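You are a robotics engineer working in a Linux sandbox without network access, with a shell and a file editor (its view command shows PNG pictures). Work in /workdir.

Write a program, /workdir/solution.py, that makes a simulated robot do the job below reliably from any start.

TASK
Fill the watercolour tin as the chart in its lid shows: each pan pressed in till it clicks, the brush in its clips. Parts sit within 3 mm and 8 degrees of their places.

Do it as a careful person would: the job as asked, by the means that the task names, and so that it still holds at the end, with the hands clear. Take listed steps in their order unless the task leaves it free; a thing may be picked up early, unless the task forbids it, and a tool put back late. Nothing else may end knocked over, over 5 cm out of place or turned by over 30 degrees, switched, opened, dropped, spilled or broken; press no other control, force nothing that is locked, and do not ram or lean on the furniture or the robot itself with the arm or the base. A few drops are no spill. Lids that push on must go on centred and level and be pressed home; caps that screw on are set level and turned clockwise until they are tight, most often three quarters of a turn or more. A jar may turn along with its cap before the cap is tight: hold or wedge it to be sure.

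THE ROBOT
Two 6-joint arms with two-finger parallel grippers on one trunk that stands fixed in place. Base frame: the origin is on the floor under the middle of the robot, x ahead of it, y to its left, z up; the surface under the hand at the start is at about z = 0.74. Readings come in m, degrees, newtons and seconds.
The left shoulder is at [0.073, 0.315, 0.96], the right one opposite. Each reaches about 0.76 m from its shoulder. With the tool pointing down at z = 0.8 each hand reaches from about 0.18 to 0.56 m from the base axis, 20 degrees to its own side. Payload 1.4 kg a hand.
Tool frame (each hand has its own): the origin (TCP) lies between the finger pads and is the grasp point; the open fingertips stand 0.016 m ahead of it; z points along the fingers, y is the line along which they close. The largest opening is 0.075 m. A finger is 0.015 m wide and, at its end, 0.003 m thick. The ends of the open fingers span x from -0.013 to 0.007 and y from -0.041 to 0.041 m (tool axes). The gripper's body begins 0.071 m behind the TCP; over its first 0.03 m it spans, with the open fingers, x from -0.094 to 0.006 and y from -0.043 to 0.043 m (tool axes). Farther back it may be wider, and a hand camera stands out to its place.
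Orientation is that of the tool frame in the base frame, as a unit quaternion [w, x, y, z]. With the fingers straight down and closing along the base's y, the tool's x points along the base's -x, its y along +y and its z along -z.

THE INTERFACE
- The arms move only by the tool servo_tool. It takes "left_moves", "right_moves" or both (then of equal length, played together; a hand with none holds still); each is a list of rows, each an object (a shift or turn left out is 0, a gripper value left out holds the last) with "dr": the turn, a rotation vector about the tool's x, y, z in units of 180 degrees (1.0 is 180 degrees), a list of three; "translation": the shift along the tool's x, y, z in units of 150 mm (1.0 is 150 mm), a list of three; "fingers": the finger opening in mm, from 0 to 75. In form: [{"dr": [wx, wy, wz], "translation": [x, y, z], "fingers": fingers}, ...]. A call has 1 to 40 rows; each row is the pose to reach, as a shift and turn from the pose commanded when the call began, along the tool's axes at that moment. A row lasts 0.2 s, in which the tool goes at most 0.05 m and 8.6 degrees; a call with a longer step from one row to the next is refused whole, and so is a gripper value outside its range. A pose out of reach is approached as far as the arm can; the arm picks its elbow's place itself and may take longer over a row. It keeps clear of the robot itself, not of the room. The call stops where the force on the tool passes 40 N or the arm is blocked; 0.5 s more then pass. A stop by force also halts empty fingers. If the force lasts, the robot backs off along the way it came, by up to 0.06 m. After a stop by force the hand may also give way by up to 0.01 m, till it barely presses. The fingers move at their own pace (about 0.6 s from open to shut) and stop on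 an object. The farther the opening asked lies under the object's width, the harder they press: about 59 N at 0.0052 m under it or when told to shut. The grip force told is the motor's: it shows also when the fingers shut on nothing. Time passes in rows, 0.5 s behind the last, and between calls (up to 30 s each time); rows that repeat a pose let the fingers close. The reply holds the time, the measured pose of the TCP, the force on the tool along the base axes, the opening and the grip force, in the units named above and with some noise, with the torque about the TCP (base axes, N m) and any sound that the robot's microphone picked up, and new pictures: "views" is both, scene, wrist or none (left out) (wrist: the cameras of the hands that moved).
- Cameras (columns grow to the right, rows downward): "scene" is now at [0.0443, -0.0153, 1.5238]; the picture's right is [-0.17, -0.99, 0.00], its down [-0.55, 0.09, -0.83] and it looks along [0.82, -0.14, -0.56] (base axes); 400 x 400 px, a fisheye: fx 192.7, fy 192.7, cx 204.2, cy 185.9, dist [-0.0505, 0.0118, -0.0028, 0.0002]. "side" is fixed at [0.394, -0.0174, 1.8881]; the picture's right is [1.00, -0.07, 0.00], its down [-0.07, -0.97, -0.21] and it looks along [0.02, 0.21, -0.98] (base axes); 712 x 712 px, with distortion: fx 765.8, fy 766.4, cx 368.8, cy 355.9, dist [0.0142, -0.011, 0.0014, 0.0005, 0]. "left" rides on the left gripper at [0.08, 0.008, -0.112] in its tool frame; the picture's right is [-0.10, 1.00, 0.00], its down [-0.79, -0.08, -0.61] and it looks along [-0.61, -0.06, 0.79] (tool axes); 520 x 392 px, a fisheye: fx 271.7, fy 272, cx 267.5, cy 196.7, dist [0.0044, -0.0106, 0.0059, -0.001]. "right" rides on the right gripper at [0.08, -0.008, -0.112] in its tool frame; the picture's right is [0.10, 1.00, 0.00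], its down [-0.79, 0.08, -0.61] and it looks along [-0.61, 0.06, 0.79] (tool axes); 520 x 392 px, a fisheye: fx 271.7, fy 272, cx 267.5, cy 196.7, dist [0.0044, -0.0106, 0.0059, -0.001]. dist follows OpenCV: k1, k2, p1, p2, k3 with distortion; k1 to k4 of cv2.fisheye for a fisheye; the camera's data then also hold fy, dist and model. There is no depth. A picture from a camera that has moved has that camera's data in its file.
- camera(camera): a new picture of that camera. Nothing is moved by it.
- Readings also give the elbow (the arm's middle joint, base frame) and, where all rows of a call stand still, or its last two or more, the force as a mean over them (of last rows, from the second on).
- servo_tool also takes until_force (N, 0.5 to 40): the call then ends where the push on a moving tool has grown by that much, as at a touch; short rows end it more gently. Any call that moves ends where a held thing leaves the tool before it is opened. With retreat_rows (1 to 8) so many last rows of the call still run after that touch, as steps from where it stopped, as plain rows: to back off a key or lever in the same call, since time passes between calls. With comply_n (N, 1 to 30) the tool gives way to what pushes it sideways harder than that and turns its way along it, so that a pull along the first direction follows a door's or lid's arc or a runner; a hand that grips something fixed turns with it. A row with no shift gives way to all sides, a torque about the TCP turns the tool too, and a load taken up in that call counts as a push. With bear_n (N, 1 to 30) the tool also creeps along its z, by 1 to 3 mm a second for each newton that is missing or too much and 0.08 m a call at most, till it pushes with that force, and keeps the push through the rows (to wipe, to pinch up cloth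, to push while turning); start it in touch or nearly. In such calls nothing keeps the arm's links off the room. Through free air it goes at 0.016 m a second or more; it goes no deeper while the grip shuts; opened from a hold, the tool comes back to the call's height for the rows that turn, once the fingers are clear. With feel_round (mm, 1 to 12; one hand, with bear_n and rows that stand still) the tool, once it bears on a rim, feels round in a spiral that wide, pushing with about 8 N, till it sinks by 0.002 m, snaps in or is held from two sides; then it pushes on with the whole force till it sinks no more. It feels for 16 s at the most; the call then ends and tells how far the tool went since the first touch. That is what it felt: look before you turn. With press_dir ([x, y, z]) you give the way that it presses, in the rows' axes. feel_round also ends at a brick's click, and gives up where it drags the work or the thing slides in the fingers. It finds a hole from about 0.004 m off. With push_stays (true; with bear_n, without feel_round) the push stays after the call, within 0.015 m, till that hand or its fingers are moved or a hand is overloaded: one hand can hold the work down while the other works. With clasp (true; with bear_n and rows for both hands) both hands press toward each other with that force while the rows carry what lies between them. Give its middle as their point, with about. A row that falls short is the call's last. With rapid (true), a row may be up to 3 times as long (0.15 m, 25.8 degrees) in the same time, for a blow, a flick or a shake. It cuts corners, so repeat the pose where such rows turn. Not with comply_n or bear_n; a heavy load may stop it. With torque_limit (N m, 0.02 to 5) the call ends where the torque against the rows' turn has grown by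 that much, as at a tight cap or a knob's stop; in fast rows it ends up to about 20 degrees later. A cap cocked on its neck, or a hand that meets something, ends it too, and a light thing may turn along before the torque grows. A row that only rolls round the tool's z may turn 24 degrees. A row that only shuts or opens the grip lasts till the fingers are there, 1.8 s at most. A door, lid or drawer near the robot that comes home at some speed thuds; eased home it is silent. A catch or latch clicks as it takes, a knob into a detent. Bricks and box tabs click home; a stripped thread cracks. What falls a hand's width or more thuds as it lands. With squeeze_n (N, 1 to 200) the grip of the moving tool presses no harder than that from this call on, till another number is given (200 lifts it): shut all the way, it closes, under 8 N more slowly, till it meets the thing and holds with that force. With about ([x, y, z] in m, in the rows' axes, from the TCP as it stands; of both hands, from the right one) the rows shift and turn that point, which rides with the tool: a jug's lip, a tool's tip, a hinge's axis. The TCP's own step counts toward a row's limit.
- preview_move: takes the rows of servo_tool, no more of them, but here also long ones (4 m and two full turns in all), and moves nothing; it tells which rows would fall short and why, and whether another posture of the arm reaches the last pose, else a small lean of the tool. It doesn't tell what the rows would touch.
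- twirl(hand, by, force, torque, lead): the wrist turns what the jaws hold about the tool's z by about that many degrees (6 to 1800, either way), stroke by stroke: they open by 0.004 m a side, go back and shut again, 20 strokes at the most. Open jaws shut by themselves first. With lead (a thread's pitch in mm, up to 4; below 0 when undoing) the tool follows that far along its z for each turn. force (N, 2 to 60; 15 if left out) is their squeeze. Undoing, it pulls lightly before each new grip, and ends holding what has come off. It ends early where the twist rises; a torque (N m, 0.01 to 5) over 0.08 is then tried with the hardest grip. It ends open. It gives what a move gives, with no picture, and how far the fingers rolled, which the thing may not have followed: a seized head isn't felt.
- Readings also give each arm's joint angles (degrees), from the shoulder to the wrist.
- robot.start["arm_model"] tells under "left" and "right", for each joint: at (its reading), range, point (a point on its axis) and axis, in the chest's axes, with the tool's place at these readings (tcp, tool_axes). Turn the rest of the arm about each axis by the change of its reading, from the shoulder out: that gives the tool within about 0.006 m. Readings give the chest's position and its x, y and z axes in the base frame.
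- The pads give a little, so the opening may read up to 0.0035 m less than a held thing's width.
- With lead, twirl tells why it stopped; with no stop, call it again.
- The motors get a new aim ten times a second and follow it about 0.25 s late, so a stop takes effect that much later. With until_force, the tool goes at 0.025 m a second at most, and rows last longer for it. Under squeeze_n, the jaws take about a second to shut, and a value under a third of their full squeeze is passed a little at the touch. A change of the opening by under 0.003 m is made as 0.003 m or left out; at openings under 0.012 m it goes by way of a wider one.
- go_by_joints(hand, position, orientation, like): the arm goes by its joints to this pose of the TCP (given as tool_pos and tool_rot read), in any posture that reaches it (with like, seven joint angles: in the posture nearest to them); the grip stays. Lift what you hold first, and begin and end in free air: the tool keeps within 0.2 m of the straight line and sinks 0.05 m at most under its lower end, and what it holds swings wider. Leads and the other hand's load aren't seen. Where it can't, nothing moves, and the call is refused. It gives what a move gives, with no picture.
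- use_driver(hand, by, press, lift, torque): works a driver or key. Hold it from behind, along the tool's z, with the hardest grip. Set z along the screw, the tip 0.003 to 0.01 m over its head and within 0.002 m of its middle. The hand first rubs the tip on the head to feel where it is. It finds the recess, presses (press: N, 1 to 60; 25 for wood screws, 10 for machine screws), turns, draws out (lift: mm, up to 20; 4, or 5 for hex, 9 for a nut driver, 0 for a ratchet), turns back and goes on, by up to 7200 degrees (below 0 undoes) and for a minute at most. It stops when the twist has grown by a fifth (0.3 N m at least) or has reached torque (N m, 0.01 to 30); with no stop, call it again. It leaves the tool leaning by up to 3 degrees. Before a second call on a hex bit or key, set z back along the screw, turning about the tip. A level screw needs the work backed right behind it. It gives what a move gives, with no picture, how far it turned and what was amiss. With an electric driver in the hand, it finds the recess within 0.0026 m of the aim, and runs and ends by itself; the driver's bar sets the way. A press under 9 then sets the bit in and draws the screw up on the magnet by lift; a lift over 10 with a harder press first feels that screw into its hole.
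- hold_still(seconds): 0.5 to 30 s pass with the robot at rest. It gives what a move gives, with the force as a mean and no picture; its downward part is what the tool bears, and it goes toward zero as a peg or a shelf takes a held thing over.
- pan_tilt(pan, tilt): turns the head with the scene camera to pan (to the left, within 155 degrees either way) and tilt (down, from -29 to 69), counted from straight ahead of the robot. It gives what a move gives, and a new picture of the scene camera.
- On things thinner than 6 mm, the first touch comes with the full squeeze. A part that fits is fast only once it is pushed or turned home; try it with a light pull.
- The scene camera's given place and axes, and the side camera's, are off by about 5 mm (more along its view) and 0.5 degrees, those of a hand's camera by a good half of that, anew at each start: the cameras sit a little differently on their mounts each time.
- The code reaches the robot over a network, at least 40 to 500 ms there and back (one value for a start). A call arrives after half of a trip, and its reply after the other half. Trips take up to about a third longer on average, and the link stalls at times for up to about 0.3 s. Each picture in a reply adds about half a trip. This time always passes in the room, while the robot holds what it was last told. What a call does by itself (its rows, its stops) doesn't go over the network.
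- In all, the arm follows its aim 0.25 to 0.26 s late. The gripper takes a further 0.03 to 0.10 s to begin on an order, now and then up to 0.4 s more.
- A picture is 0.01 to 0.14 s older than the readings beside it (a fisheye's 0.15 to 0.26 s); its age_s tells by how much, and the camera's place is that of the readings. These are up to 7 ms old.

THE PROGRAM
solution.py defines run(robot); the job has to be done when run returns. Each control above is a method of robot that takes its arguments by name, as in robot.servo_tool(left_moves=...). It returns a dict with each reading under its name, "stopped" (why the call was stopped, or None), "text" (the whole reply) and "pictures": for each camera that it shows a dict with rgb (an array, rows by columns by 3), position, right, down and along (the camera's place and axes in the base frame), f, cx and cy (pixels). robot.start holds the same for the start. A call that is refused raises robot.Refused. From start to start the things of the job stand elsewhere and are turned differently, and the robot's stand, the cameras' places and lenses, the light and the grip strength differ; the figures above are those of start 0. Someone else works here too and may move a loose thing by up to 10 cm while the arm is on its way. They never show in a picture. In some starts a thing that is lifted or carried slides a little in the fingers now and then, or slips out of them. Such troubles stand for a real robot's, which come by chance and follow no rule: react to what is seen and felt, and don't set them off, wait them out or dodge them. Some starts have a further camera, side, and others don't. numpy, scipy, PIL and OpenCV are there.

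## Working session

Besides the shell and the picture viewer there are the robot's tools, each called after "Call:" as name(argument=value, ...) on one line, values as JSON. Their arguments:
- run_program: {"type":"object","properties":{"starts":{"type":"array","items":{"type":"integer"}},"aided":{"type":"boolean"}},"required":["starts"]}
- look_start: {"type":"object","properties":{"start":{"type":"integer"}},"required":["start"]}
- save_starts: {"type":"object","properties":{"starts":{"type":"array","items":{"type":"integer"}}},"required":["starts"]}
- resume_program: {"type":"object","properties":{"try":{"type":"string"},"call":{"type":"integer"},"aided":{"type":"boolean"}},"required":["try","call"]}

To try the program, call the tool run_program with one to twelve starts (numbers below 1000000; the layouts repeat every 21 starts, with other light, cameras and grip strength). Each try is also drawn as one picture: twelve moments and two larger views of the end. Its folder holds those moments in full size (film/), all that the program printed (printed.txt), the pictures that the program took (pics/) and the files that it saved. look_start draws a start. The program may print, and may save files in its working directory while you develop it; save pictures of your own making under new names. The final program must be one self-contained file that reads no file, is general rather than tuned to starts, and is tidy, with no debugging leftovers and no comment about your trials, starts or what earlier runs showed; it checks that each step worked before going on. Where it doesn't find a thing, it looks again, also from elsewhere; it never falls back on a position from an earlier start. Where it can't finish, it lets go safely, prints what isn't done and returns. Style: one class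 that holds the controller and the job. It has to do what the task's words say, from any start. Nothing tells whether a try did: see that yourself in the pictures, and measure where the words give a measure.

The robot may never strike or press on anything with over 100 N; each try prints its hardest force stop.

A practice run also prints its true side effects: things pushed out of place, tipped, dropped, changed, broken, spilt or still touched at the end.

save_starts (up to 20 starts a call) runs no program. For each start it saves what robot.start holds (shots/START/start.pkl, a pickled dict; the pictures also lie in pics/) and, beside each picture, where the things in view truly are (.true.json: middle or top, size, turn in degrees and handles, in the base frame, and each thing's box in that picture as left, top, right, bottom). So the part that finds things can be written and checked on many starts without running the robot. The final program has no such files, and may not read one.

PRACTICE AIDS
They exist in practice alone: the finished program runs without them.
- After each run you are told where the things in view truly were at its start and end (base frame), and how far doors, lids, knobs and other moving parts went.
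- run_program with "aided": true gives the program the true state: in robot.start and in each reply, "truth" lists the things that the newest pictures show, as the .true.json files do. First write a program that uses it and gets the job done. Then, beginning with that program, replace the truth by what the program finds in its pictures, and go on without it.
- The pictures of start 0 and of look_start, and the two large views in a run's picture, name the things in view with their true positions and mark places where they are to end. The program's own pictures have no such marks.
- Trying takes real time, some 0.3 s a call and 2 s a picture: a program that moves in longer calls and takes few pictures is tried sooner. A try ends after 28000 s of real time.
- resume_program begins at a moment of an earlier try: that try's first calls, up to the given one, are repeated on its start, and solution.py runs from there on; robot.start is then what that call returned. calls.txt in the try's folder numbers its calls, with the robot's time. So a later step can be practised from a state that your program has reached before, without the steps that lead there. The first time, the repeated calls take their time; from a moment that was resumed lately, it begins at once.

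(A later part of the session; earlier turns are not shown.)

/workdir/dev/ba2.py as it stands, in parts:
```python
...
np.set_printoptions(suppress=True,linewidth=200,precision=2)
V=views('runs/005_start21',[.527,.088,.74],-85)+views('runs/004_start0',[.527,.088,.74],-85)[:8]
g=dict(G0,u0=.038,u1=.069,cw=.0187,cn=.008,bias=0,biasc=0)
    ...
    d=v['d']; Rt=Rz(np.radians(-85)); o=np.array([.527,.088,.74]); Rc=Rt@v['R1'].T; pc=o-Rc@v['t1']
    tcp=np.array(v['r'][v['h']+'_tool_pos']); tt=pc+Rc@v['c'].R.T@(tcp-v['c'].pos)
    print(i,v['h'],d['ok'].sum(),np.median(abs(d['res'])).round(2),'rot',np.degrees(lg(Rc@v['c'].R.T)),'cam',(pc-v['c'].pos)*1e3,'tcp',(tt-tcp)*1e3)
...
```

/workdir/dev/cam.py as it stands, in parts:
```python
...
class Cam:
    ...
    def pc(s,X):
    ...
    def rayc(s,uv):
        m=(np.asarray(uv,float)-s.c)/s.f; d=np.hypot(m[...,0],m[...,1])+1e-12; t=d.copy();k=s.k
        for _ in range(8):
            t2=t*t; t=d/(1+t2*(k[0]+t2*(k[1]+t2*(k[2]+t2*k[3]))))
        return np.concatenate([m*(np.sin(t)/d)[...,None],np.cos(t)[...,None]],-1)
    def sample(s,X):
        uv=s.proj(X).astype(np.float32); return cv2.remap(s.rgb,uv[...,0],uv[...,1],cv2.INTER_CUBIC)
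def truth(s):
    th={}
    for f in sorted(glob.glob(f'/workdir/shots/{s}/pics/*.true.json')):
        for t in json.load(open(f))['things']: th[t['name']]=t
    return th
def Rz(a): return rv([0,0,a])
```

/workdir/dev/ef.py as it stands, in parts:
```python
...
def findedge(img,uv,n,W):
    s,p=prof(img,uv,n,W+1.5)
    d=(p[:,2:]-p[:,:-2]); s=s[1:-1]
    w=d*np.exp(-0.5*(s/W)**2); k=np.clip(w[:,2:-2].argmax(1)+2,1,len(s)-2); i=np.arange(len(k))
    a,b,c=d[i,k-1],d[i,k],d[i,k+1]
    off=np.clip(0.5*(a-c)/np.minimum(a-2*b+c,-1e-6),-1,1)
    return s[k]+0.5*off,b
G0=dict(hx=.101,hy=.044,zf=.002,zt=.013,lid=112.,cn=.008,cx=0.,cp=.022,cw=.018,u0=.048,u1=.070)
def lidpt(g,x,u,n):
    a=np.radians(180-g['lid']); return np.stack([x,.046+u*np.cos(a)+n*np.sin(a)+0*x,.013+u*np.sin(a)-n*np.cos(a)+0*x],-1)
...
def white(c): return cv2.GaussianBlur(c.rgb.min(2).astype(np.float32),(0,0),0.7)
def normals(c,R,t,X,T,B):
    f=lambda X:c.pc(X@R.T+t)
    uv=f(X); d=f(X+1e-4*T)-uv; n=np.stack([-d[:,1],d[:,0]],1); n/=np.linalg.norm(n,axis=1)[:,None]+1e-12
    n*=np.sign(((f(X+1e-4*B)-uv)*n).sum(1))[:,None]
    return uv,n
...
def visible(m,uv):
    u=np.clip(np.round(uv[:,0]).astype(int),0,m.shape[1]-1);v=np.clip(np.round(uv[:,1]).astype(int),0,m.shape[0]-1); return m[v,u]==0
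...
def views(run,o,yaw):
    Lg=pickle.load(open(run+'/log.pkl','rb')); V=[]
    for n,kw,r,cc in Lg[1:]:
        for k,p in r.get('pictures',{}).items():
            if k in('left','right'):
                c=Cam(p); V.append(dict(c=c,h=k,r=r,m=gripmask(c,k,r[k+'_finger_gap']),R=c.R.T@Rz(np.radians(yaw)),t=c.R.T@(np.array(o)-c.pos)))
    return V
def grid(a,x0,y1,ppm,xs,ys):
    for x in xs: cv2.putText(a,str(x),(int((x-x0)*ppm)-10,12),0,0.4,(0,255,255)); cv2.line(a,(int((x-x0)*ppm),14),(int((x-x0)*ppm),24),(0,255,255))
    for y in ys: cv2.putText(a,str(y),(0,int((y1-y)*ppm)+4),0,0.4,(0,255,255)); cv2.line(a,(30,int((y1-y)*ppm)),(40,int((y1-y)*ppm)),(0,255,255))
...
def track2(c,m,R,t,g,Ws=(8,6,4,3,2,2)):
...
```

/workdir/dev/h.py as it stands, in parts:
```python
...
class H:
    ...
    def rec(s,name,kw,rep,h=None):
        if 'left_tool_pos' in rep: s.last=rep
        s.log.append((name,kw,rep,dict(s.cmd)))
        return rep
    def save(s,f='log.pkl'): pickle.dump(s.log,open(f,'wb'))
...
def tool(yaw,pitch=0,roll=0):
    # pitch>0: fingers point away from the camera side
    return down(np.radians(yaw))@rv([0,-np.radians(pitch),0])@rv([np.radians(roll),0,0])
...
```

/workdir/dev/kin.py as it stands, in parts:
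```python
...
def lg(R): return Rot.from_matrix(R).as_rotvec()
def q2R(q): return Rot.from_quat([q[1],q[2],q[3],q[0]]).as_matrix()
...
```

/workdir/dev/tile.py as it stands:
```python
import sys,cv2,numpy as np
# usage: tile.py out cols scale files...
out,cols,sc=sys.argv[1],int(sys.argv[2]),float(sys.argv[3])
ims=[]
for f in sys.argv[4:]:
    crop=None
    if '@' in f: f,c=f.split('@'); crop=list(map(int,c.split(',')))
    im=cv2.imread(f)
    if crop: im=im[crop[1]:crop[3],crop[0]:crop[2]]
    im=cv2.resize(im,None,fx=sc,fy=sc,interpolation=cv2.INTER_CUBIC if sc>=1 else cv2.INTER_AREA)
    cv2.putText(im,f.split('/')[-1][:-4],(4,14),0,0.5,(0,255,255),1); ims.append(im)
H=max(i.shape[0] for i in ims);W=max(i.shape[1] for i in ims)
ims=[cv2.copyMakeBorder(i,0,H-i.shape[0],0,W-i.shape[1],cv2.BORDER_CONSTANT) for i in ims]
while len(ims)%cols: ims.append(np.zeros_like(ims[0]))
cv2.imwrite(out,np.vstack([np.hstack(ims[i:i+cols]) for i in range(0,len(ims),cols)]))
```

View /workdir/dev/t.png

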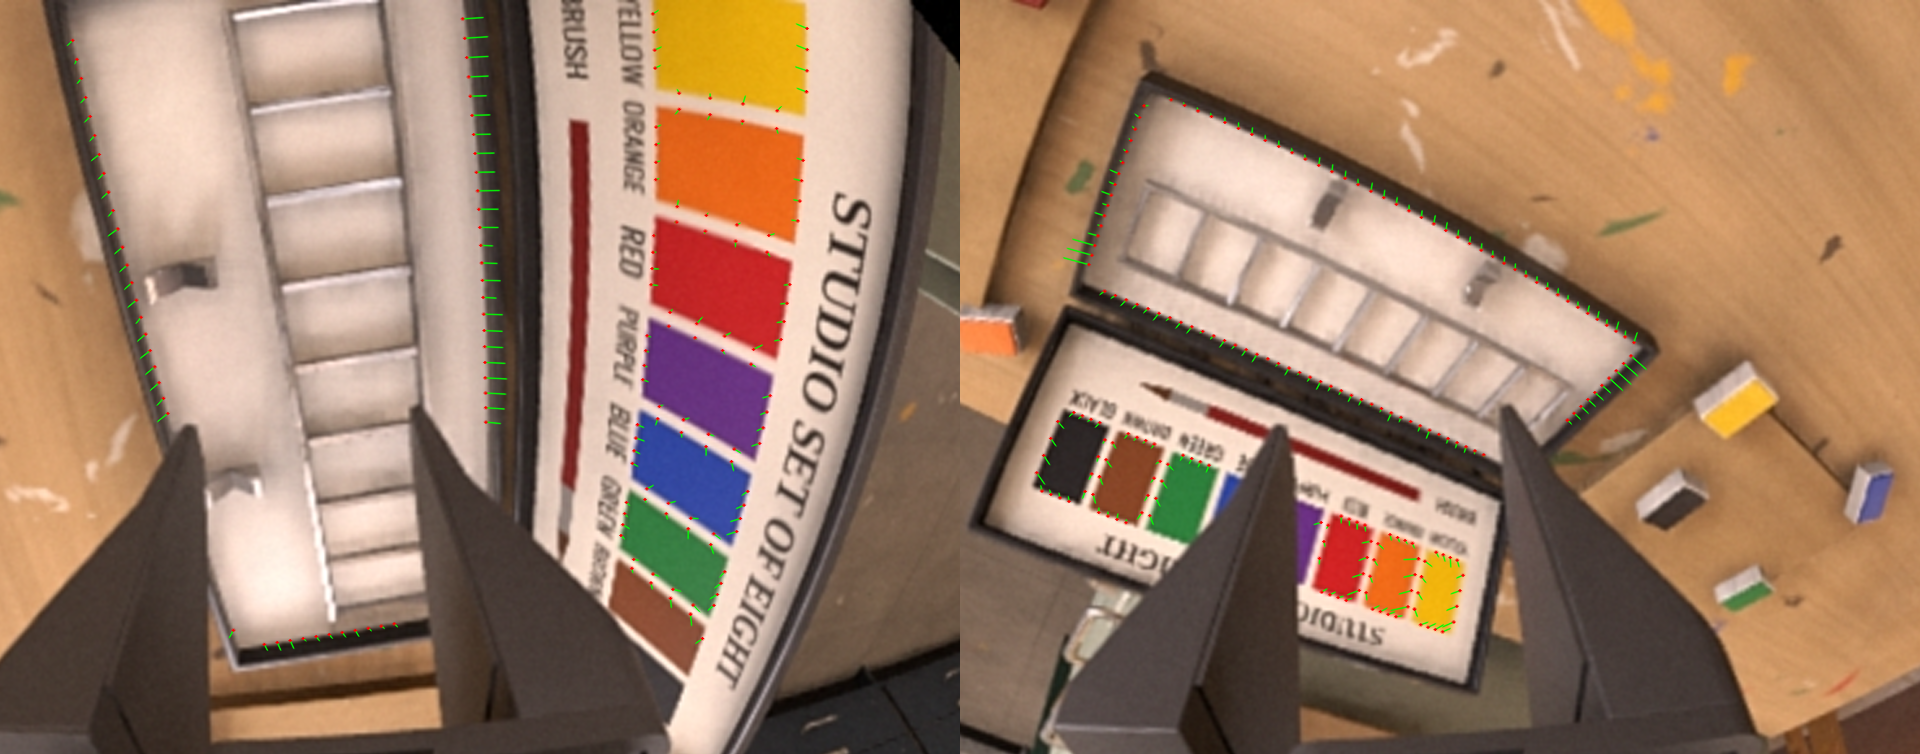

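```bash
cd /workdir && cat >> dev/ef.py <<'E'
def tin_edges(g,eye,chart=True):
    X=[];T=[];B=[];K=[]
    def add(a,b,br,m,k):
        t=(np.arange(m)+.5)/m; a=np.array(a);b=np.array(b)
        X.append(a+(b-a)*t[:,None]); T.append(np.tile((b-a)/np.linalg.norm(b-a),(m,1))); B.append(np.tile(br,(m,1))); K.extend([k]*m)
    for s in (-1,1):
        x,z=(g['hx'],g['zf']) if s*eye[0]<.1 else (g['hxt'],g['zt'])
        add((s*x,-.036,z),(s*x,.036,z),(-s,0,0),16,0)
        y,z=(g['hy'],g['zf']) if s*eye[1]<.045 else (g['hyt'],g['zt'])
        add((-.093,s*y,z),(.093,s*y,z),(0,-s,0),30,1)
        if s*eye[0]<.1: add((s*g['ox'],-.036,g['zt']),(s*g['ox'],.036,g['zt']),(s,0,0),8,6)
        if s<0 and s*eye[1]<.045: add((-.093,s*g['oy'],g['zt']),(.093,s*g['oy'],g['zt']),(0,s,0),16,7)
    P=lambda x,u,n:lidpt(g,np.array(x,float),u,n)
    du=P(0,1,0)-P(0,0,0)
    for i in range(8):
        xc=g['cx']+(i-3.5)*g['cp']
        for s in (-1,1):
            x=xc+s*g['cw']/2
            add(P(x,g['u0']+.002,g['cn']),P(x,g['u1']-.002,g['cn']),(s,0,0),4,2)
            u=g['u1'] if s>0 else g['u0']
            add(P(xc-.007,u,g['cn']),P(xc+.007,u,g['cn']),s*du,4,3)
    ue=(eye-P(0,0,0))@du
    for s in (-1,1):
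        x,n=(g['px'],g['cn']) if s*eye[0]<.09 else (g['rx'],g['rn'])
        add(P(s*x,.012,n),P(s*x,.08,n),(-s,0,0),10,4)
    u,n=(g['p0'],g['cn']); add(P(-.09,u,n),P(.09,u,n),du,16,5)
    u,n=(g['p1'],g['cn']) if ue<.07 else (g['r1'],g['rn']); add(P(-.09,u,n),P(.09,u,n),-du,16,8)
    return np.vstack(X),np.vstack(T),np.vstack(B),np.array(K)
COL=np.array([[240,180,20],[240,105,28],[205,35,40],[110,52,135],[45,72,170],[45,130,60],[135,68,35],[42,36,38]],float)
def coarse(c,m,R,t,g,W=30):
    img=cv2.GaussianBlur(c.rgb.min(2).astype(np.float32),(0,0),2.5)
    gx=cv2.Sobel(img,cv2.CV_32F,1,0)/8;gy=cv2.Sobel(img,cv2.CV_32F,0,1)/8; gx[m>0]=0;gy[m>0]=0
    X,T,B,K=tin_edges(g,-R.T@t,True); uv,n=normals(c,R,t,X,T,B)
    S=np.stack(np.meshgrid(np.arange(-W,W+1,2),np.arange(-W,W+1,2)),-1).reshape(-1,2)
    P=(uv[None]+S[:,None]).astype(np.float32)
    sc=np.clip(cv2.remap(gx,P[...,0],P[...,1],1)*n[:,0]+cv2.remap(gy,P[...,0],P[...,1],1)*n[:,1],-6,6)@np.where(K<2,2.,1.)
    uv=c.pc(lidpt(g,(np.arange(8)-3.5)*.022,.055,g['cn'])@R.T+t); P=(uv[None]+S[:,None]).astype(np.float32)
    col=cv2.remap(c.rgb,P[...,0],P[...,1],1).astype(float)+15; C=COL+15
    d=np.linalg.norm(col/col.sum(-1,keepdims=True)-C/C.sum(-1,keepdims=True),axis=-1)
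    sc+=150*(np.exp(-(d/.08)**2)[:,:7]).sum(1)
    s=S[sc.argmax()]; D=rv([-s[1]/272,s[0]/272,0]); return D@R,D@t
E
cat > dev/ba3.py <<'E'
import sys; sys.path.insert(0,'dev')
from ef import *
np.set_printoptions(suppress=True,linewidth=200,precision=2)
V=views('runs/005_start21',[.527,.088,.74],-85)+views('runs/004_start0',[.527,.088,.74],-85)[:8]
g=dict(G0,hx=.101,hy=.044,hxt=.101,hyt=.044,ox=.103,oy=.046,zf=.003,u0=.039,u1=.070,cw=.019,cn=.007,bias=0,px=.1,rx=.101,rn=0.,p0=.003,p1=.089,r1=.09)
for v in V:
    R,t=coarse(v['c'],v['m'],v['R'],v['t'],g); v['R1'],v['t1']=R,t
names=['hx','hy','hxt','hyt','zf','zt','lid','cn','cx','cp','cw','u0','u1','bias','px','rx','rn','p0','p1','r1','ox','oy']
U=lambda nm:1 if nm in('lid','bias') else 1e-3
def res(v,g,y):
    d=v['d']; ok=d['ok']; X=tin_edges(g,d['eye'])[0]
    return ((v['c'].pc(X[ok]@(rv(y[:3]*.01)@v['R1']).T+v['t1']+y[3:]*1e-3)-d['tgt'][ok])*d['n'][ok]).sum(1)+g['bias']
for it in range(14):
    A=[];b=[];Ks=[]; n=len(names)
    for i,v in enumerate(V):
        if it<4: v['R1'],v['t1'],_=track2(v['c'],v['m'],v['R1'],v['t1'],g,(8,6,4,3) if it<1 else (3,2))
        c=v['c']; R,t=v['R1'],v['t1']; eye=-R.T@t
        X,T,B,K=tin_edges(g,eye); uv,nn=normals(c,R,t,X,T,B); ok=visible(v['m'],uv); o,st=findedge(white(c),uv,nn,3 if it<6 else 1.5); ok&=st>5
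        v['d']=dict(ok=ok,tgt=uv+nn*o[:,None],n=nn,eye=eye,K=K)
        r=res(v,g,np.zeros(6)); v['r0']=r; Jm=np.zeros((len(r),n+6*len(V)))
        for k,nm in enumerate(names): Jm[:,k]=(res(v,{**g,nm:g[nm]+.01*U(nm)},np.zeros(6))-r)/.01
        for k in range(6): Jm[:,n+6*i+k]=(res(v,g,np.eye(6)[k]*.01)-r)/.01
        w=1/np.sqrt(1+(r/max(.2,1.5*.7**it))**2); A.append(Jm*w[:,None]); b.append(-r*w); Ks.append(K[ok])
    A=np.vstack(A);b=np.concatenate(b); Hh=A.T@A+1e-2*np.eye(A.shape[1]); gr=A.T@b
    for nm,val in (('zt',.013),('ox',.103),('lid',112)):
        k=names.index(nm); Hh[k,k]+=1e5; gr[k]+=1e5*(val-g[nm])/U(nm)
    x=np.linalg.solve(Hh,gr)
    for k,nm in enumerate(names): g[nm]+=x[k]*U(nm)
    for i,v in enumerate(V): y=x[n+6*i:][:6]; v['R1']=rv(y[:3]*.01)@v['R1'];v['t1']=v['t1']+y[3:]*1e-3
    r=np.concatenate([v['r0'] for v in V]); Ks=np.concatenate(Ks)
    if it in(3,13): print(np.median(abs(r)).round(3),{k:round(float(v/U(k)),2) for k,v in g.items()},[(k,np.median(abs(r[Ks==k])).round(2).item()) for k in range(9)])
for i,v in enumerate(V):
    d=v['d']; Rt=Rz(np.radians(-85)); o=np.array([.527,.088,.74]); Rc=Rt@v['R1'].T; pc=o-Rc@v['t1']
    tcp=np.array(v['r'][v['h']+'_tool_pos']); tt=pc+Rc@v['c'].R.T@(tcp-v['c'].pos)
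    print(i,v['h'],d['ok'].sum(),np.median(abs(v['r0'])).round(2),'rot',np.degrees(lg(Rc@v['c'].R.T)),'cam',(pc-v['c'].pos)*1e3,'tcp',(tt-tcp)*1e3)
pickle.dump((V,g),open('dev/ba3.pkl','wb'))
E
time OMP_NUM_THREADS=1 python3 dev/ba3.py
```

```text
0.193 {'hx': 99.91, 'hy': 42.85, 'zf': 5.61, 'zt': 13.0, 'lid': 112.0, 'cn': 5.77, 'cx': 0.01, 'cp': 21.96, 'cw': 19.18, 'u0': 39.99, 'u1': 71.65, 'hxt': 100.17, 'hyt': 42.68, 'ox': 103.0, 'oy': 46.29, 'bias': -0.46, 'px': 97.62, 'rx': 97.88, 'rn': 4.74, 'p0': 7.59, 'p1': 89.13, 'r1': 89.48} [(0, 0.27), (1, 0.24), (2, 0.15), (3, 0.14), (4, 0.28), (5, 0.13), (6, 0.54), (7, 0.16), (8, 0.28)]
0.085 {'hx': 99.93, 'hy': 42.9, 'zf': 5.62, 'zt': 13.0, 'lid': 112.0, 'cn': 5.9, 'cx': 0.05, 'cp': 22.0, 'cw': 19.21, 'u0': 40.02, 'u1': 71.73, 'hxt': 100.11, 'hyt': 42.86, 'ox': 103.0, 'oy': 46.34, 'bias': -0.45, 'px': 97.8, 'rx': 97.74, 'rn': 6.02, 'p0': 7.57, 'p1': 89.27, 'r1': 89.33} [(0, 0.1), (1, 0.07), (2, 0.1), (3, 0.08), (4, 0.08), (5, 0.07), (6, 0.54), (7, 0.13), (8, 0.07)]
0 left 138 0.07 rot [ 0.78 -3.37 -2.61] cam [-5.65  0.25 -2.  ] tcp [ 0.5  -2.28  3.1 ]
1 left 159 0.07 rot [ 0.64 -2.75 -2.67] cam [ 0.16 -7.05  4.91] tcp [ 2.08 -5.68  3.96]
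2 left 181 0.08 rot [ 0.53 -3.06 -2.59] cam [-0.57 -7.81  5.97] tcp [ 1.77 -6.91  5.39]
3 left 177 0.07 rot [ 0.59 -3.47 -2.44] cam [-1.09 -6.48  6.07] tcp [ 0.79 -5.51  5.15]
4 left 167 0.06 rot [ 0.65 -3.17 -2.86] cam [-1.31 -5.91  1.09] tcp [ 0.27 -7.68  3.41]
5 left 143 0.09 rot [ 1.   -3.18 -2.73] cam [-3.56 -2.18  0.55] tcp [-1.1  -5.75  5.61]
6 left 226 0.09 rot [ 0.64 -2.93 -3.01] cam [-10.89  -2.78   0.39] tcp [-3.08 -6.02  5.21]
7 left 208 0.07 rot [ 1.07 -3.23 -3.04] cam [-14.13  -7.13   1.85] tcp [-3.71 -6.61  4.95]
8 left 195 0.06 rot [ 1.31 -3.15 -2.89] cam [-13.68  -7.01   2.2 ] tcp [-3.59 -5.34  4.94]
9 left 172 0.06 rot [ 1.29 -3.58 -2.41] cam [-12.7   -4.57   1.77] tcp [-2.51 -2.47  4.12]
10 left 235 0.06 rot [ 0.95 -3.24 -2.84] cam [-13.86  -7.76   2.25] tcp [-3.64 -6.48  4.21]
11 right 173 0.07 rot [ 1.5   2.24 -1.61] cam [ 1.3  -7.19  4.32] tcp [-0.32 -7.84  1.91]
12 right 164 0.08 rot [ 0.86  2.2  -1.44] cam [-0.79 -9.04  0.94] tcp [-0.91 -8.49  1.69]
13 right 89 0.24 rot [ 4.21 -7.29  0.89] cam [ -2.05 -20.03 -33.29] tcp [  7.16 -12.78 -17.45]
14 right 210 0.09 rot [ 1.77  1.63 -1.8 ] cam [ 2.03 -3.01  5.21] tcp [-1.97 -3.05  1.23]
15 left 239 0.14 rot [ 1.57 -2.57 -2.51] cam [-9.35 -2.33  2.87] tcp [-5.24 -4.03  7.17]
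16 left 207 0.11 rot [ 1.48 -2.66 -2.64] cam [-10.99  -1.01   0.75] tcp [-6.72 -3.05  5.2 ]
17 left 170 0.09 rot [ 1.79 -2.1  -2.68] cam [-13.7    0.55  -0.66] tcp [-10.21  -0.98   2.86]
18 left 136 0.1 rot [ 1.5  -2.85 -2.59] cam [-11.28  -1.32  -0.  ] tcp [-6.64 -3.29  4.86]
19 left 141 0.08 rot [ 1.6  -2.75 -2.49] cam [-10.99  -2.2    0.32] tcp [-6.54 -3.88  5.02]
20 left 233 0.13 rot [ 0.51 -3.93 -1.48] cam [-2.77 -3.17  6.68] tcp [ 2.75 -2.37  6.46]
21 left 169 0.12 rot [ 1.07 -3.01 -2.39] cam [-3.37 -4.21  7.45] tcp [-0.66 -2.13  6.04]
22 left 160 0.12 rot [ 1.14 -2.88 -2.64] cam [-1.75 -3.39  8.02] tcp [ 0.4  -1.11  6.45]
real	0m20.952s
user	0m20.729s
sys	0m0.232s
```

```bash
cd /workdir && cat > solution.py <<'E'
import sys,os,time
sys.path.insert(0,'/workdir/dev')
from h import *
np.set_printoptions(suppress=True,linewidth=200)
def run(robot):
    g=H(robot)
    try:
        h='left'
        g.home(h,[0.33,0.30,0.88],tool(0,0)); g.sq(h)
        for f in (75,60,45,30,15,0):
            g.qrows(h,[g.qc[h]]*5,fingers=f,views='wrist'); print(g.last['left_finger_gap'])
        g.qgo(h,[0.33,0.07,0.85],tool(0,0),fingers=30)
        h='right'
        g.home(h,[0.33,-0.30,0.88],tool(0,0)); g.sq(h)
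        for f in (75,45,15,0,75):
            g.qrows(h,[g.qc[h]]*5,fingers=f,views='wrist'); print(g.last['right_finger_gap'])
        g.qgo(h,[0.33,-0.10,0.88],tool(90,35),hold=3,views='wrist'); g.sq(h)
        g.qgo(h,[0.33,-0.03,0.88],tool(90,45),hold=3,views='wrist'); g.sq(h)
        g.qgo(h,[0.33,-0.02,0.85],tool(90,50),hold=3,views='wrist'); g.sq(h)
        g.qgo(h,[0.33,-0.12,0.88],tool(90,45),hold=3); g.sq(h)
        g.qgo('left',[0.33,0.05,0.85],tool(90,0),fingers=30,hold=3)
        g.rec('cam',None,robot.camera(camera='right'))
        g.qgo('left',[0.33,0.05,0.85],tool(-80,0),fingers=30,hold=3)
        g.rec('cam',None,robot.camera(camera='right'))
        g.rec('cam',None,robot.camera(camera='side'))
    finally:
        g.save()
E
```

```text
(no output)
```

Call:
run_program(starts=[5])

```text
start 5: the program crashed; ended at 40 s after 18 calls; force stops 0; side effects: none; picture: runs/006_start5/film.png
truly, at the start (base frame, m): watercolour tin middle [0.44, 0.035, 0.746], turned 176.0 degrees; travel brush middle [0.426, -0.17, 0.762], turned -90.0 degrees; gamboge pan middle [0.443, 0.281, 0.754], turned 19.0 degrees; cadmium pan middle [0.574, -0.105, 0.75], turned 157.0 degrees; crimson pan middle [0.495, 0.345, 0.749], turned -54.0 degrees; mauve pan middle [0.579, -0.23, 0.749], turned -5.0 degrees; cobalt pan middle [0.424, 0.197, 0.754], turned 78.0 degrees; viridian pan middle [0.569, 0.301, 0.753], turned 85.0 degrees; umber pan middle [0.473, -0.227, 0.754], turned -42.0 degrees; lampblack pan middle [0.406, 0.33, 0.751], turned 127.0 degrees; brush board middle [0.488, -0.17, 0.751], turned -90.0 degrees; rose pan middle [0.518, -0.151, 0.754], turned -90.0 degrees; watercolour tin lid middle [0.435, -0.036, 0.795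], turned to 112.0 degrees (shut 0.0, open 112.0); pan board middle [0.489, 0.257, 0.744], turned -91.0 degrees
truly, at the end (base frame, m): watercolour tin middle [0.44, 0.035, 0.746], turned 176.0 degrees; travel brush middle [0.426, -0.17, 0.762], turned -90.0 degrees; gamboge pan middle [0.443, 0.281, 0.754], turned 19.0 degrees; cadmium pan middle [0.574, -0.105, 0.75], turned 157.0 degrees; crimson pan middle [0.495, 0.345, 0.749], turned -54.0 degrees; mauve pan middle [0.579, -0.23, 0.749], turned -5.0 degrees; cobalt pan middle [0.424, 0.197, 0.754], turned 78.0 degrees; viridian pan middle [0.569, 0.301, 0.753], turned 85.0 degrees; umber pan middle [0.473, -0.227, 0.754], turned -42.0 degrees; lampblack pan middle [0.406, 0.33, 0.751], turned 127.0 degrees; watercolour tin lid middle [0.435, -0.036, 0.795], turned to 112.0 degrees (shut 0.0, open 112.0); brush board middle [0.488, -0.17, 0.751], turned -90.0 degrees; rose pan middle [0.518, -0.151, 0.754], turned -90.0 degrees; turquoise pan middle [0.526, 0.206, 0.754], turned -91.0 degrees; pan board middle [0.489, 0.257, 0.744], turned -91.0 degrees
truly, parts that move: watercolour tin lid turns from 0 (shut) to 112 (open) degrees: 112 at the start, 112 to 112 on the way, 112 at the end
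1  t=1.4 q-qc [ 0.02  1.48 -0.73  2.    0.07 -2.73] dp [-6.1  2.2 -2.3] F [3.9, 0.7, 0.2]  
0.075
0.06
0.045
0.03
0.015
0.0
9  t=17.4 q-qc [-0.02 -0.54 -0.85  2.53  0.25 -2.54] dp [-4.9 -2.8  7.2] F [0.8, -0.8, 1.4]  
0.075
0.045
0.015
0.0
0.075
15  t=32.3 q-qc [-0.25  1.33 -0.9   1.17  0.94  0.85] dp [ 0.5 -4.  -4.7] F [2.9, 0.8, 0.4]  
16  t=34.9 q-qc [-0.26 -1.31 -0.68  1.32  0.9  -0.3 ] dp [ 3.9 -2.5  8.8] F [-0.6, -0.6, 1.3]  
17  t=37.0 q-qc [-0.08 -0.79 -1.12  1.88  0.74 -1.03] dp [ 4.3 -0.6  6.7] F [1.1, 1.0, 2.5]  
18  t=40.4 q-qc [ 0.4   0.81 -0.57 -0.8   0.93  0.62] dp [ 4.5  1.5 -2. ] F [1.4, 1.6, -0.2]  
Traceback (most recent call last):
  File "solution.py", line 21, in run
    g.qgo('left',[0.33,0.05,0.85],tool(90,0),fingers=30,hold=3)
    ~~~~~^^^^^^^^^^^^^^^^^^^^^^^^^^^^^^^^^^^^^^^^^^^^^^^^^^^^^^
  File "/workdir/dev/h.py", line 50, in _qgo
    assert best is not None,('unreachable',p)
           ^^^^^^^^^^^^^^^^
AssertionError: ('unreachable', [0.33, 0.05, 0.85])
```

```bash
cd /workdir && P=runs/006_start5/pics; ls $P/*.png | tr '\n' ' '; F=($(ls $P/*_right.png)); G=($(ls $P/*_left.png)); python3 dev/tile.py dev/t.png 3 1.25 ${F[-3]} ${F[-2]} ${F[-1]} ${G[1]} ${G[4]} ${F[-5]}
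```

```text
runs/006_start5/pics/000_left.png runs/006_start5/pics/000_right.png runs/006_start5/pics/000_scene.png runs/006_start5/pics/000_side.png runs/006_start5/pics/002_left.png runs/006_start5/pics/003_left.png runs/006_start5/pics/004_left.png runs/006_start5/pics/006_left.png runs/006_start5/pics/007_left.png runs/006_start5/pics/008_left.png runs/006_start5/pics/012_right.png runs/006_start5/pics/014_right.png runs/006_start5/pics/015_right.png runs/006_start5/pics/016_right.png runs/006_start5/pics/018_right.png runs/006_start5/pics/019_right.png runs/006_start5/pics/021_right.png runs/006_start5/pics/022_right.png 
```

View /workdir/dev/t.png

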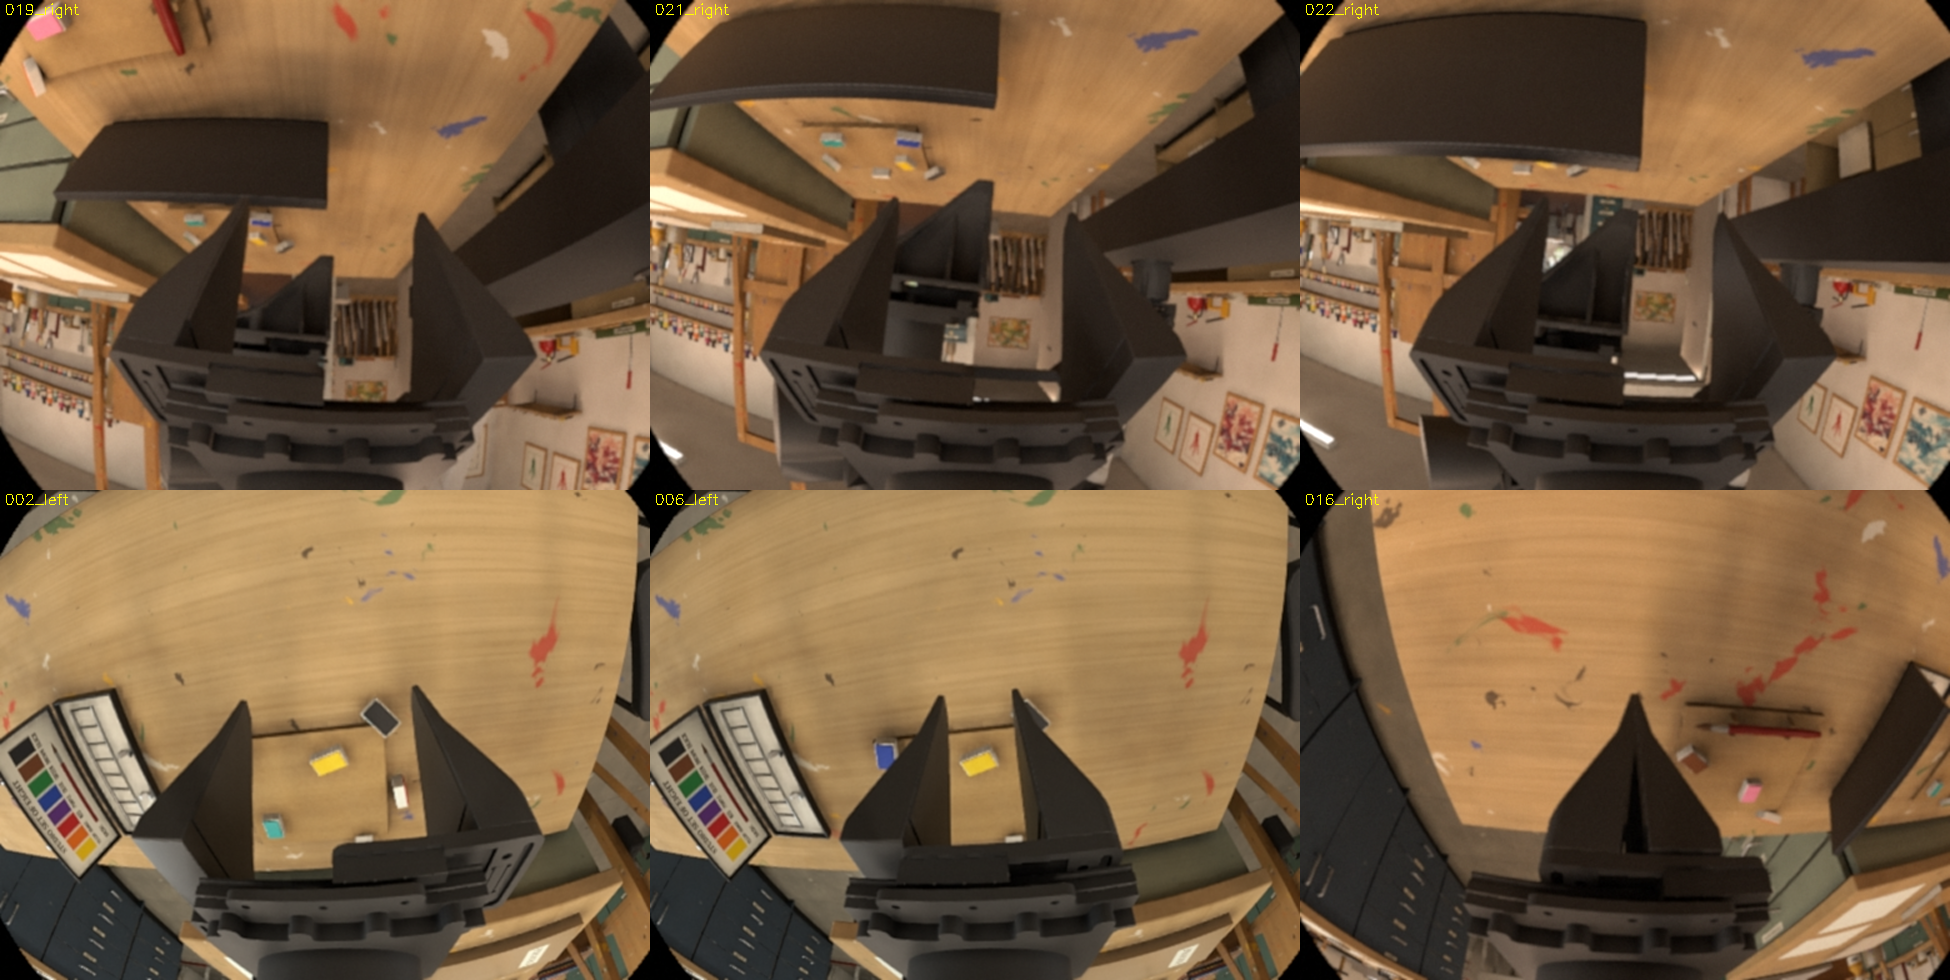

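```bash
cd /workdir && cat > dev/fing.py <<'E'
import sys; sys.path.insert(0,'dev')
from ef import *
L=pickle.load(open('runs/006_start5/log.pkl','rb'))
ims=[]
for i in (16,17):
    r=L[i][2]; c=Cam(r['pictures']['right']); p=np.array(r['left_tool_pos']);R=q2R(r['left_tool_rot'])
    x,z=np.meshgrid(np.arange(-.07,.03,.00015),np.arange(.035,-.075,-.00015))
    a=c.sample(np.stack([x,0*x-.015,z],-1)@R.T+p); a=(255*(a/255)**.6).astype(np.uint8)
    grid(a,-70,35,1/.15,range(-60,30,10),range(-70,35,10)); ims.append(a)
# own camera, rectified on the plane x=+6mm
Rc=np.array([[-.1,1,0],[-.79,-.08,-.61],[-.61,-.06,.79]]).T
r=L[4][2]; c=Cam(r['pictures']['left']); p=np.array(r['left_tool_pos']);R=q2R(r['left_tool_rot'])
print(r['left_finger_gap'],(c.pos-p)@R,R.T@c.R)
y,z=np.meshgrid(np.arange(-.055,.055,.00015),np.arange(.035,-.075,-.00015))
a=c.sample(np.stack([0*y+.006,y,z],-1)@R.T+p); a=(255*(a/255)**.6).astype(np.uint8)
grid(a,-55,35,1/.15,range(-50,55,10),range(-70,35,10)); ims.append(a)
cv2.imwrite('dev/t.png',np.hstack(ims)[...,::-1])
E
python3 dev/fing.py
```

```text
0.045 [ 0.07968786  0.00764155 -0.11092544] [[-0.09713326 -0.78713753 -0.60908098]
 [ 0.99526979 -0.07791757 -0.05802505]
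 [-0.00178441 -0.61183605  0.79098259]]
```

View /workdir/dev/t.png

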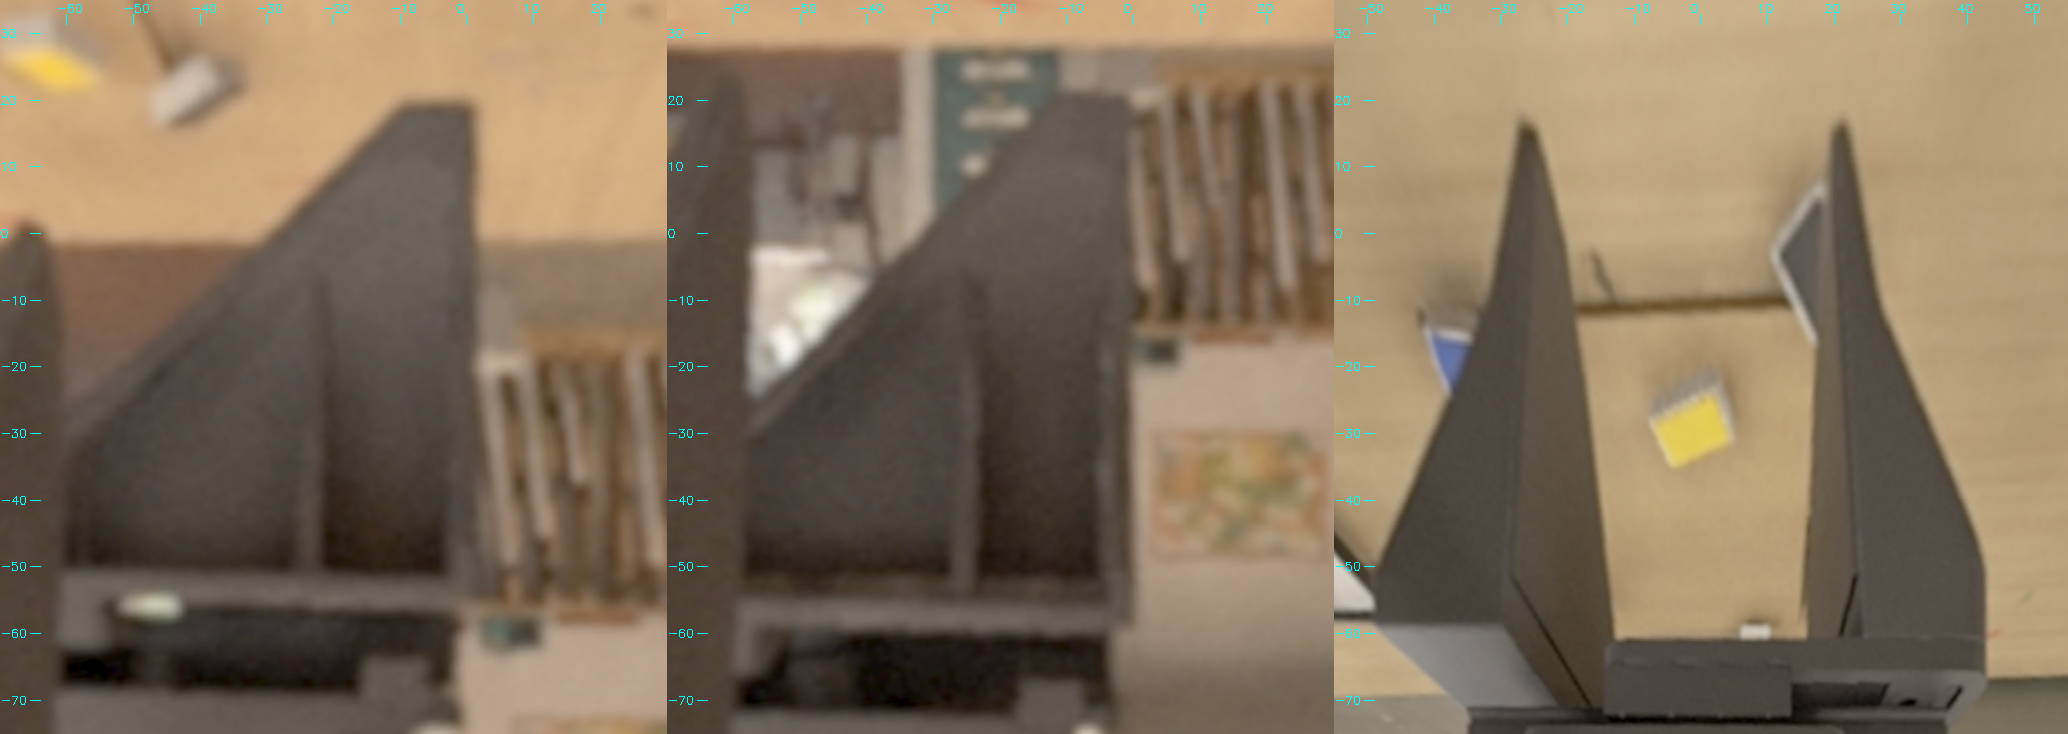

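```bash
cd /workdir && cat > dev/mount.py <<'E'
import sys,os; sys.path.insert(0,'dev')
from cam import *
np.set_printoptions(suppress=True,linewidth=200,precision=4)
for h in('left','right'):
    A=[]
    for s in sorted(map(int,os.listdir('shots'))):
        r=pickle.load(open(f'shots/{s}/start.pkl','rb')); c=Cam(r['pictures'][h]); p=np.array(r[h+'_tool_pos']);R=q2R(r[h+'_tool_rot'])
        A.append(np.r_[(c.pos-p)@R,lg(R.T@c.R)])
    print(h,np.mean(A,0),np.std(A,0))
for run in('004_start0','005_start21','006_start5'):
    A=[]
    for n,k,r,_ in pickle.load(open(f'runs/{run}/log.pkl','rb')):
        if 'left' in r.get('pictures',{}) and 'left_tool_pos' in r:
            h='left';c=Cam(r['pictures'][h]); p=np.array(r[h+'_tool_pos']);R=q2R(r[h+'_tool_rot'])
            A.append(np.r_[(c.pos-p)@R,lg(R.T@c.R)])
    print(run,np.mean(A,0),np.std(A,0))
E
python3 dev/mount.py
for gam in 1.6 2.2; do sed "s/^V=views/import ef\nef.white=white=lambda c: cv2.GaussianBlur((255*(c.rgb.min(2)\/255)**$gam).astype(np.float32),(0,0),0.7)\nV=views/; s/ba3.pkl/ba4.pkl/" dev/ba3.py > dev/ba4.py; OMP_NUM_THREADS=1 python3 dev/ba4.py | sed -n 2p; done
```

```text
left [ 0.0801  0.0078 -0.1108 -0.4966 -0.5474  1.6017] [0.0004 0.0004 0.0002 0.0012 0.0011 0.0012]
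right [ 0.08   -0.0079 -0.1115 -0.5338 -0.4838  1.4155] [0.0004 0.0005 0.0002 0.0011 0.0014 0.0012]
004_start0 [ 0.0796  0.008  -0.1106 -0.4967 -0.5478  1.6023] [0.0003 0.0004 0.0001 0.0008 0.0007 0.0008]
005_start21 [ 0.08    0.0078 -0.1109 -0.497  -0.5472  1.6019] [0.0002 0.0005 0.0001 0.0016 0.0013 0.0007]
006_start5 [ 0.0796  0.0077 -0.111  -0.4969 -0.5454  1.6015] [0.0002 0.0001 0.0001 0.0006 0.0008 0.0007]
0.091 {'hx': 100.13, 'hy': 43.0, 'zf': 5.52, 'zt': 13.0, 'lid': 112.0, 'cn': 5.92, 'cx': 0.05, 'cp': 22.02, 'cw': 19.28, 'u0': 40.09, 'u1': 71.83, 'hxt': 100.16, 'hyt': 42.97, 'ox': 103.0, 'oy': 46.28, 'bias': -0.24, 'px': 97.93, 'rx': 97.82, 'rn': 6.24, 'p0': 7.62, 'p1': 89.36, 'r1': 89.42} [(0, 0.11), (1, 0.08), (2, 0.09), (3, 0.09), (4, 0.09), (5, 0.07), (6, 0.28), (7, 0.13), (8, 0.11)]
0.085 {'hx': 100.15, 'hy': 43.01, 'zf': 5.42, 'zt': 13.0, 'lid': 112.0, 'cn': 5.92, 'cx': 0.05, 'cp': 22.03, 'cw': 19.36, 'u0': 40.09, 'u1': 71.86, 'hxt': 100.11, 'hyt': 43.0, 'ox': 103.0, 'oy': 46.28, 'bias': -0.12, 'px': 97.94, 'rx': 97.78, 'rn': 6.42, 'p0': 7.66, 'p1': 89.19, 'r1': 89.36} [(0, 0.09), (1, 0.07), (2, 0.09), (3, 0.1), (4, 0.07), (5, 0.06), (6, 0.18), (7, 0.11), (8, 0.14)]
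```

```bash
cd /workdir && df -h . | tail -1 && cat > dev/pf.py <<'E'
from ef import *
from scipy.special import ndtr
LIN=((np.arange(256)/255)**2.2).astype(np.float32)
SG=np.array([[x,y,z] for x in(-1,1) for y in(-1,1) for z in(-1,1)],float)
FACES=np.array([[0,1,3,2],[4,6,7,5],[0,4,5,1],[2,3,7,6],[0,2,6,4],[1,5,7,3]])
def boxcover(rays,V,sig):
    # V: 8 corners in camera frame. returns coverage per face (6,N)
    P=V[FACES]; n=np.cross(P[:,1]-P[:,0],P[:,2]-P[:,0]); vis=(n*P[:,0]).sum(1)<0
    out=np.zeros((6,len(rays)))
    E=np.cross(np.roll(P,-1,1),P)[vis]; E/=np.linalg.norm(E,axis=-1,keepdims=True)
    C=ndtr(E@rays.T/sig)
    out[vis]=np.clip(C[:,0]+C[:,2]-1,0,1)*np.clip(C[:,1]+C[:,3]-1,0,1)
    return out
P0=dict(hx=.0095,hy=.015,hz=.0055,tap=0.,px=.0083,py=.0138,ph=.001,sig=1.)
def layers(rays,R,t,g):
    sig=g['sig']/272
    body=SG*[g['hx'],g['hy'],g['hz']]; body[:,:2]-=g['tap']*SG[:,:2]*(SG[:,2:]<0); body[:,2]+=g['hz']-.006
    paint=SG*[g['px'],g['py'],g['ph']/2]+[0,0,2*g['hz']-.006+g['ph']/2]
    B=boxcover(rays,body@R.T+t,sig); Pn=boxcover(rays,paint@R.T+t,sig)
    a=Pn.sum(0); b=B.sum(0)
    rim=np.clip(B[5]-a,0,1); tot=np.clip(B[:5].sum(0)+rim+a,0,1)
    return np.vstack([B[:5],rim,Pn[:4].sum(0),Pn[5]]),1-tot
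def setup(c,m,R,t,g,ring=3):
    uv=c.pc((SG*[.0095,.015,.006])@R.T+t); M=np.zeros(c.rgb.shape[:2],np.uint8); cv2.fillConvexPoly(M,cv2.convexHull(np.round(uv).astype(np.int32)),1)
    M=cv2.dilate(M,cv2.getStructuringElement(cv2.MORPH_ELLIPSE,(2*ring+1,)*2))&(1-m)
    v,u=np.nonzero(M); px=np.stack([u,v],1).astype(float); d=px-uv.mean(0); a=np.arctan2(d[:,1],d[:,0])
    K=12; bg=np.clip(1-abs((a[None]*K/2/np.pi-np.arange(K)[:,None]+K/2)%K-K/2),0,1)
    return c.rayc(px),LIN[c.rgb[v,u]].astype(float),bg,px
def resid(S,R,t,g,ret=False):
    rays,I,bg,px=S; L,o=layers(rays,R,t,g); A=np.vstack([L,bg*o]).T
    w=1/np.sqrt(I.mean(1)+.03)[:,None]
    Aw=A*w; col=np.linalg.solve(Aw.T@Aw+1e-3*np.eye(A.shape[1]),Aw.T@(I*w))
    if ret: return A@col,col
    return ((A@col-I)*w).ravel()
E
cat > dev/pba.py <<'E'
import sys; sys.path.insert(0,'dev')
from pf import *
np.set_printoptions(suppress=True,linewidth=200,precision=2)
V,g0=pickle.load(open('dev/ba4.pkl','rb'))
T=truth(21); Rt=Rz(np.radians(-85)); o=np.array([.527,.088,.74])
g=dict(P0); obs=[]
for nm in('gamboge','lampblack','rose','umber','cadmium','mauve','turquoise','viridian'):
    p=T[nm+' pan']; Rp=Rt.T@Rz(np.radians(p['yaw'])); tp=Rt.T@(np.array(p['centre'])-o)
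    for i,v in enumerate(V):
        if i==13: continue
        R=v['R1']@Rp;t=v['R1']@tp+v['t1']; uv=v['c'].pc((SG*[.012,.018,.008])@R.T+t)
        if visible(v['m'],uv).all() and np.linalg.norm(t)<.24 and np.hypot(*(uv.mean(0)-v['c'].c))<230: obs.append(dict(v=v,i=i,nm=nm,R=R,t=t,R0=R,t0=t))
print(len(obs))
names=['hx','hz','tap','px','py','ph']
for it in range(12):
    n=len(names); Hh=np.zeros((n+7*len(obs),)*2); gr=np.zeros(len(Hh))
    for j,ob in enumerate(obs):
        S=setup(ob['v']['c'],ob['v']['m'],ob['R'],ob['t'],g,4 if it<4 else 3); ob['S']=S; ob.setdefault('sig',1.3)
        f=lambda y,g=g:resid(S,rv(y[:3]*.01)@ob['R'],ob['t']+y[3:6]*1e-3,{**g,'sig':ob['sig']+y[6]})
        r=f(np.zeros(7)); Jm=np.stack([(f(np.zeros(7),{**g,k:g[k]+2e-5})-r)/.02*(it>=3) for k in names]+[(f(e*.02)-r)/.02 for e in np.eye(7)],1)
        w=1/(1+(r/.04)**2); idx=np.r_[np.arange(n),n+7*j+np.arange(7)]
        Hh[np.ix_(idx,idx)]+=Jm.T@(Jm*w[:,None]); gr[idx]-=Jm.T@(r*w); ob['rms']=r.std()
    x=np.linalg.solve(Hh+.02*np.eye(len(Hh)),gr)
    for k,nm in enumerate(names): g[nm]+=x[k]*1e-3
    for j,ob in enumerate(obs): y=x[n+7*j:][:7]; ob['R']=rv(y[:3]*.01)@ob['R']; ob['t']=ob['t']+y[3:6]*1e-3; ob['sig']=max(.5,ob['sig']+y[6])
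    if it%4==3: print({k:round(float(v)*1e3,2) for k,v in g.items()})
ims=[]
for ob in obs:
    print(ob['nm'][:5],ob['i'],'d %.3f'%np.linalg.norm(ob['t']),'rot',np.degrees(lg(ob['R0'].T@ob['R'])),'dt',ob['R0'].T@(ob['t']-ob['t0'])*1e3,'dist %.1f'%((np.linalg.norm(ob['t'])-np.linalg.norm(ob['t0']))*1e3),'sig %.2f rms %.3f'%(ob['sig'],ob['rms']))
    S=ob['S']; Im,_=resid(S,ob['R'],ob['t'],{**g,'sig':ob['sig']},True); im=ob['v']['c'].rgb.copy(); px=S[3].astype(int); im2=im.copy(); im2[px[:,1],px[:,0]]=255*np.clip(Im,0,1)**(1/2.2)
    u,v=px.mean(0); ims.append(cv2.resize(np.vstack([cv2.getRectSubPix(a,(70,70),(int(u)+.5,int(v)+.5)) for a in(im,im2)]),None,fx=3,fy=3,interpolation=0))
cv2.imwrite('dev/t.png',np.hstack(ims[:9])[...,::-1])
E
OMP_NUM_THREADS=1 python3 dev/pba.py
```

```text
/dev/vda        252G  1.7G   80G   3% /
4
{'hx': 9.6, 'hy': 15.0, 'hz': 5.14, 'tap': 0.05, 'px': 8.6, 'py': 13.97, 'ph': 1.08, 'sig': 1000.0}
{'hx': 9.48, 'hy': 15.0, 'hz': 4.83, 'tap': -0.02, 'px': 8.93, 'py': 14.4, 'ph': 0.86, 'sig': 1000.0}
{'hx': 9.45, 'hy': 15.0, 'hz': 4.83, 'tap': -0.01, 'px': 9.08, 'py': 14.61, 'ph': 0.63, 'sig': 1000.0}
gambo 17 d 0.239 rot [1.19 2.02 0.31] dt [-4.25  1.89 -3.63] dist 5.8 sig 0.91 rms 0.042
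gambo 18 d 0.238 rot [0.34 0.83 0.42] dt [-2.92  0.83 -1.93] dist 3.5 sig 0.89 rms 0.047
gambo 19 d 0.239 rot [0.72 1.52 0.02] dt [-3.49  1.04 -2.57] dist 4.3 sig 0.93 rms 0.050
cadmi 9 d 0.235 rot [ 2.86 -1.56  1.62] dt [ 2.86 -3.1  -3.13] dist 5.0 sig 1.25 rms 0.110
```

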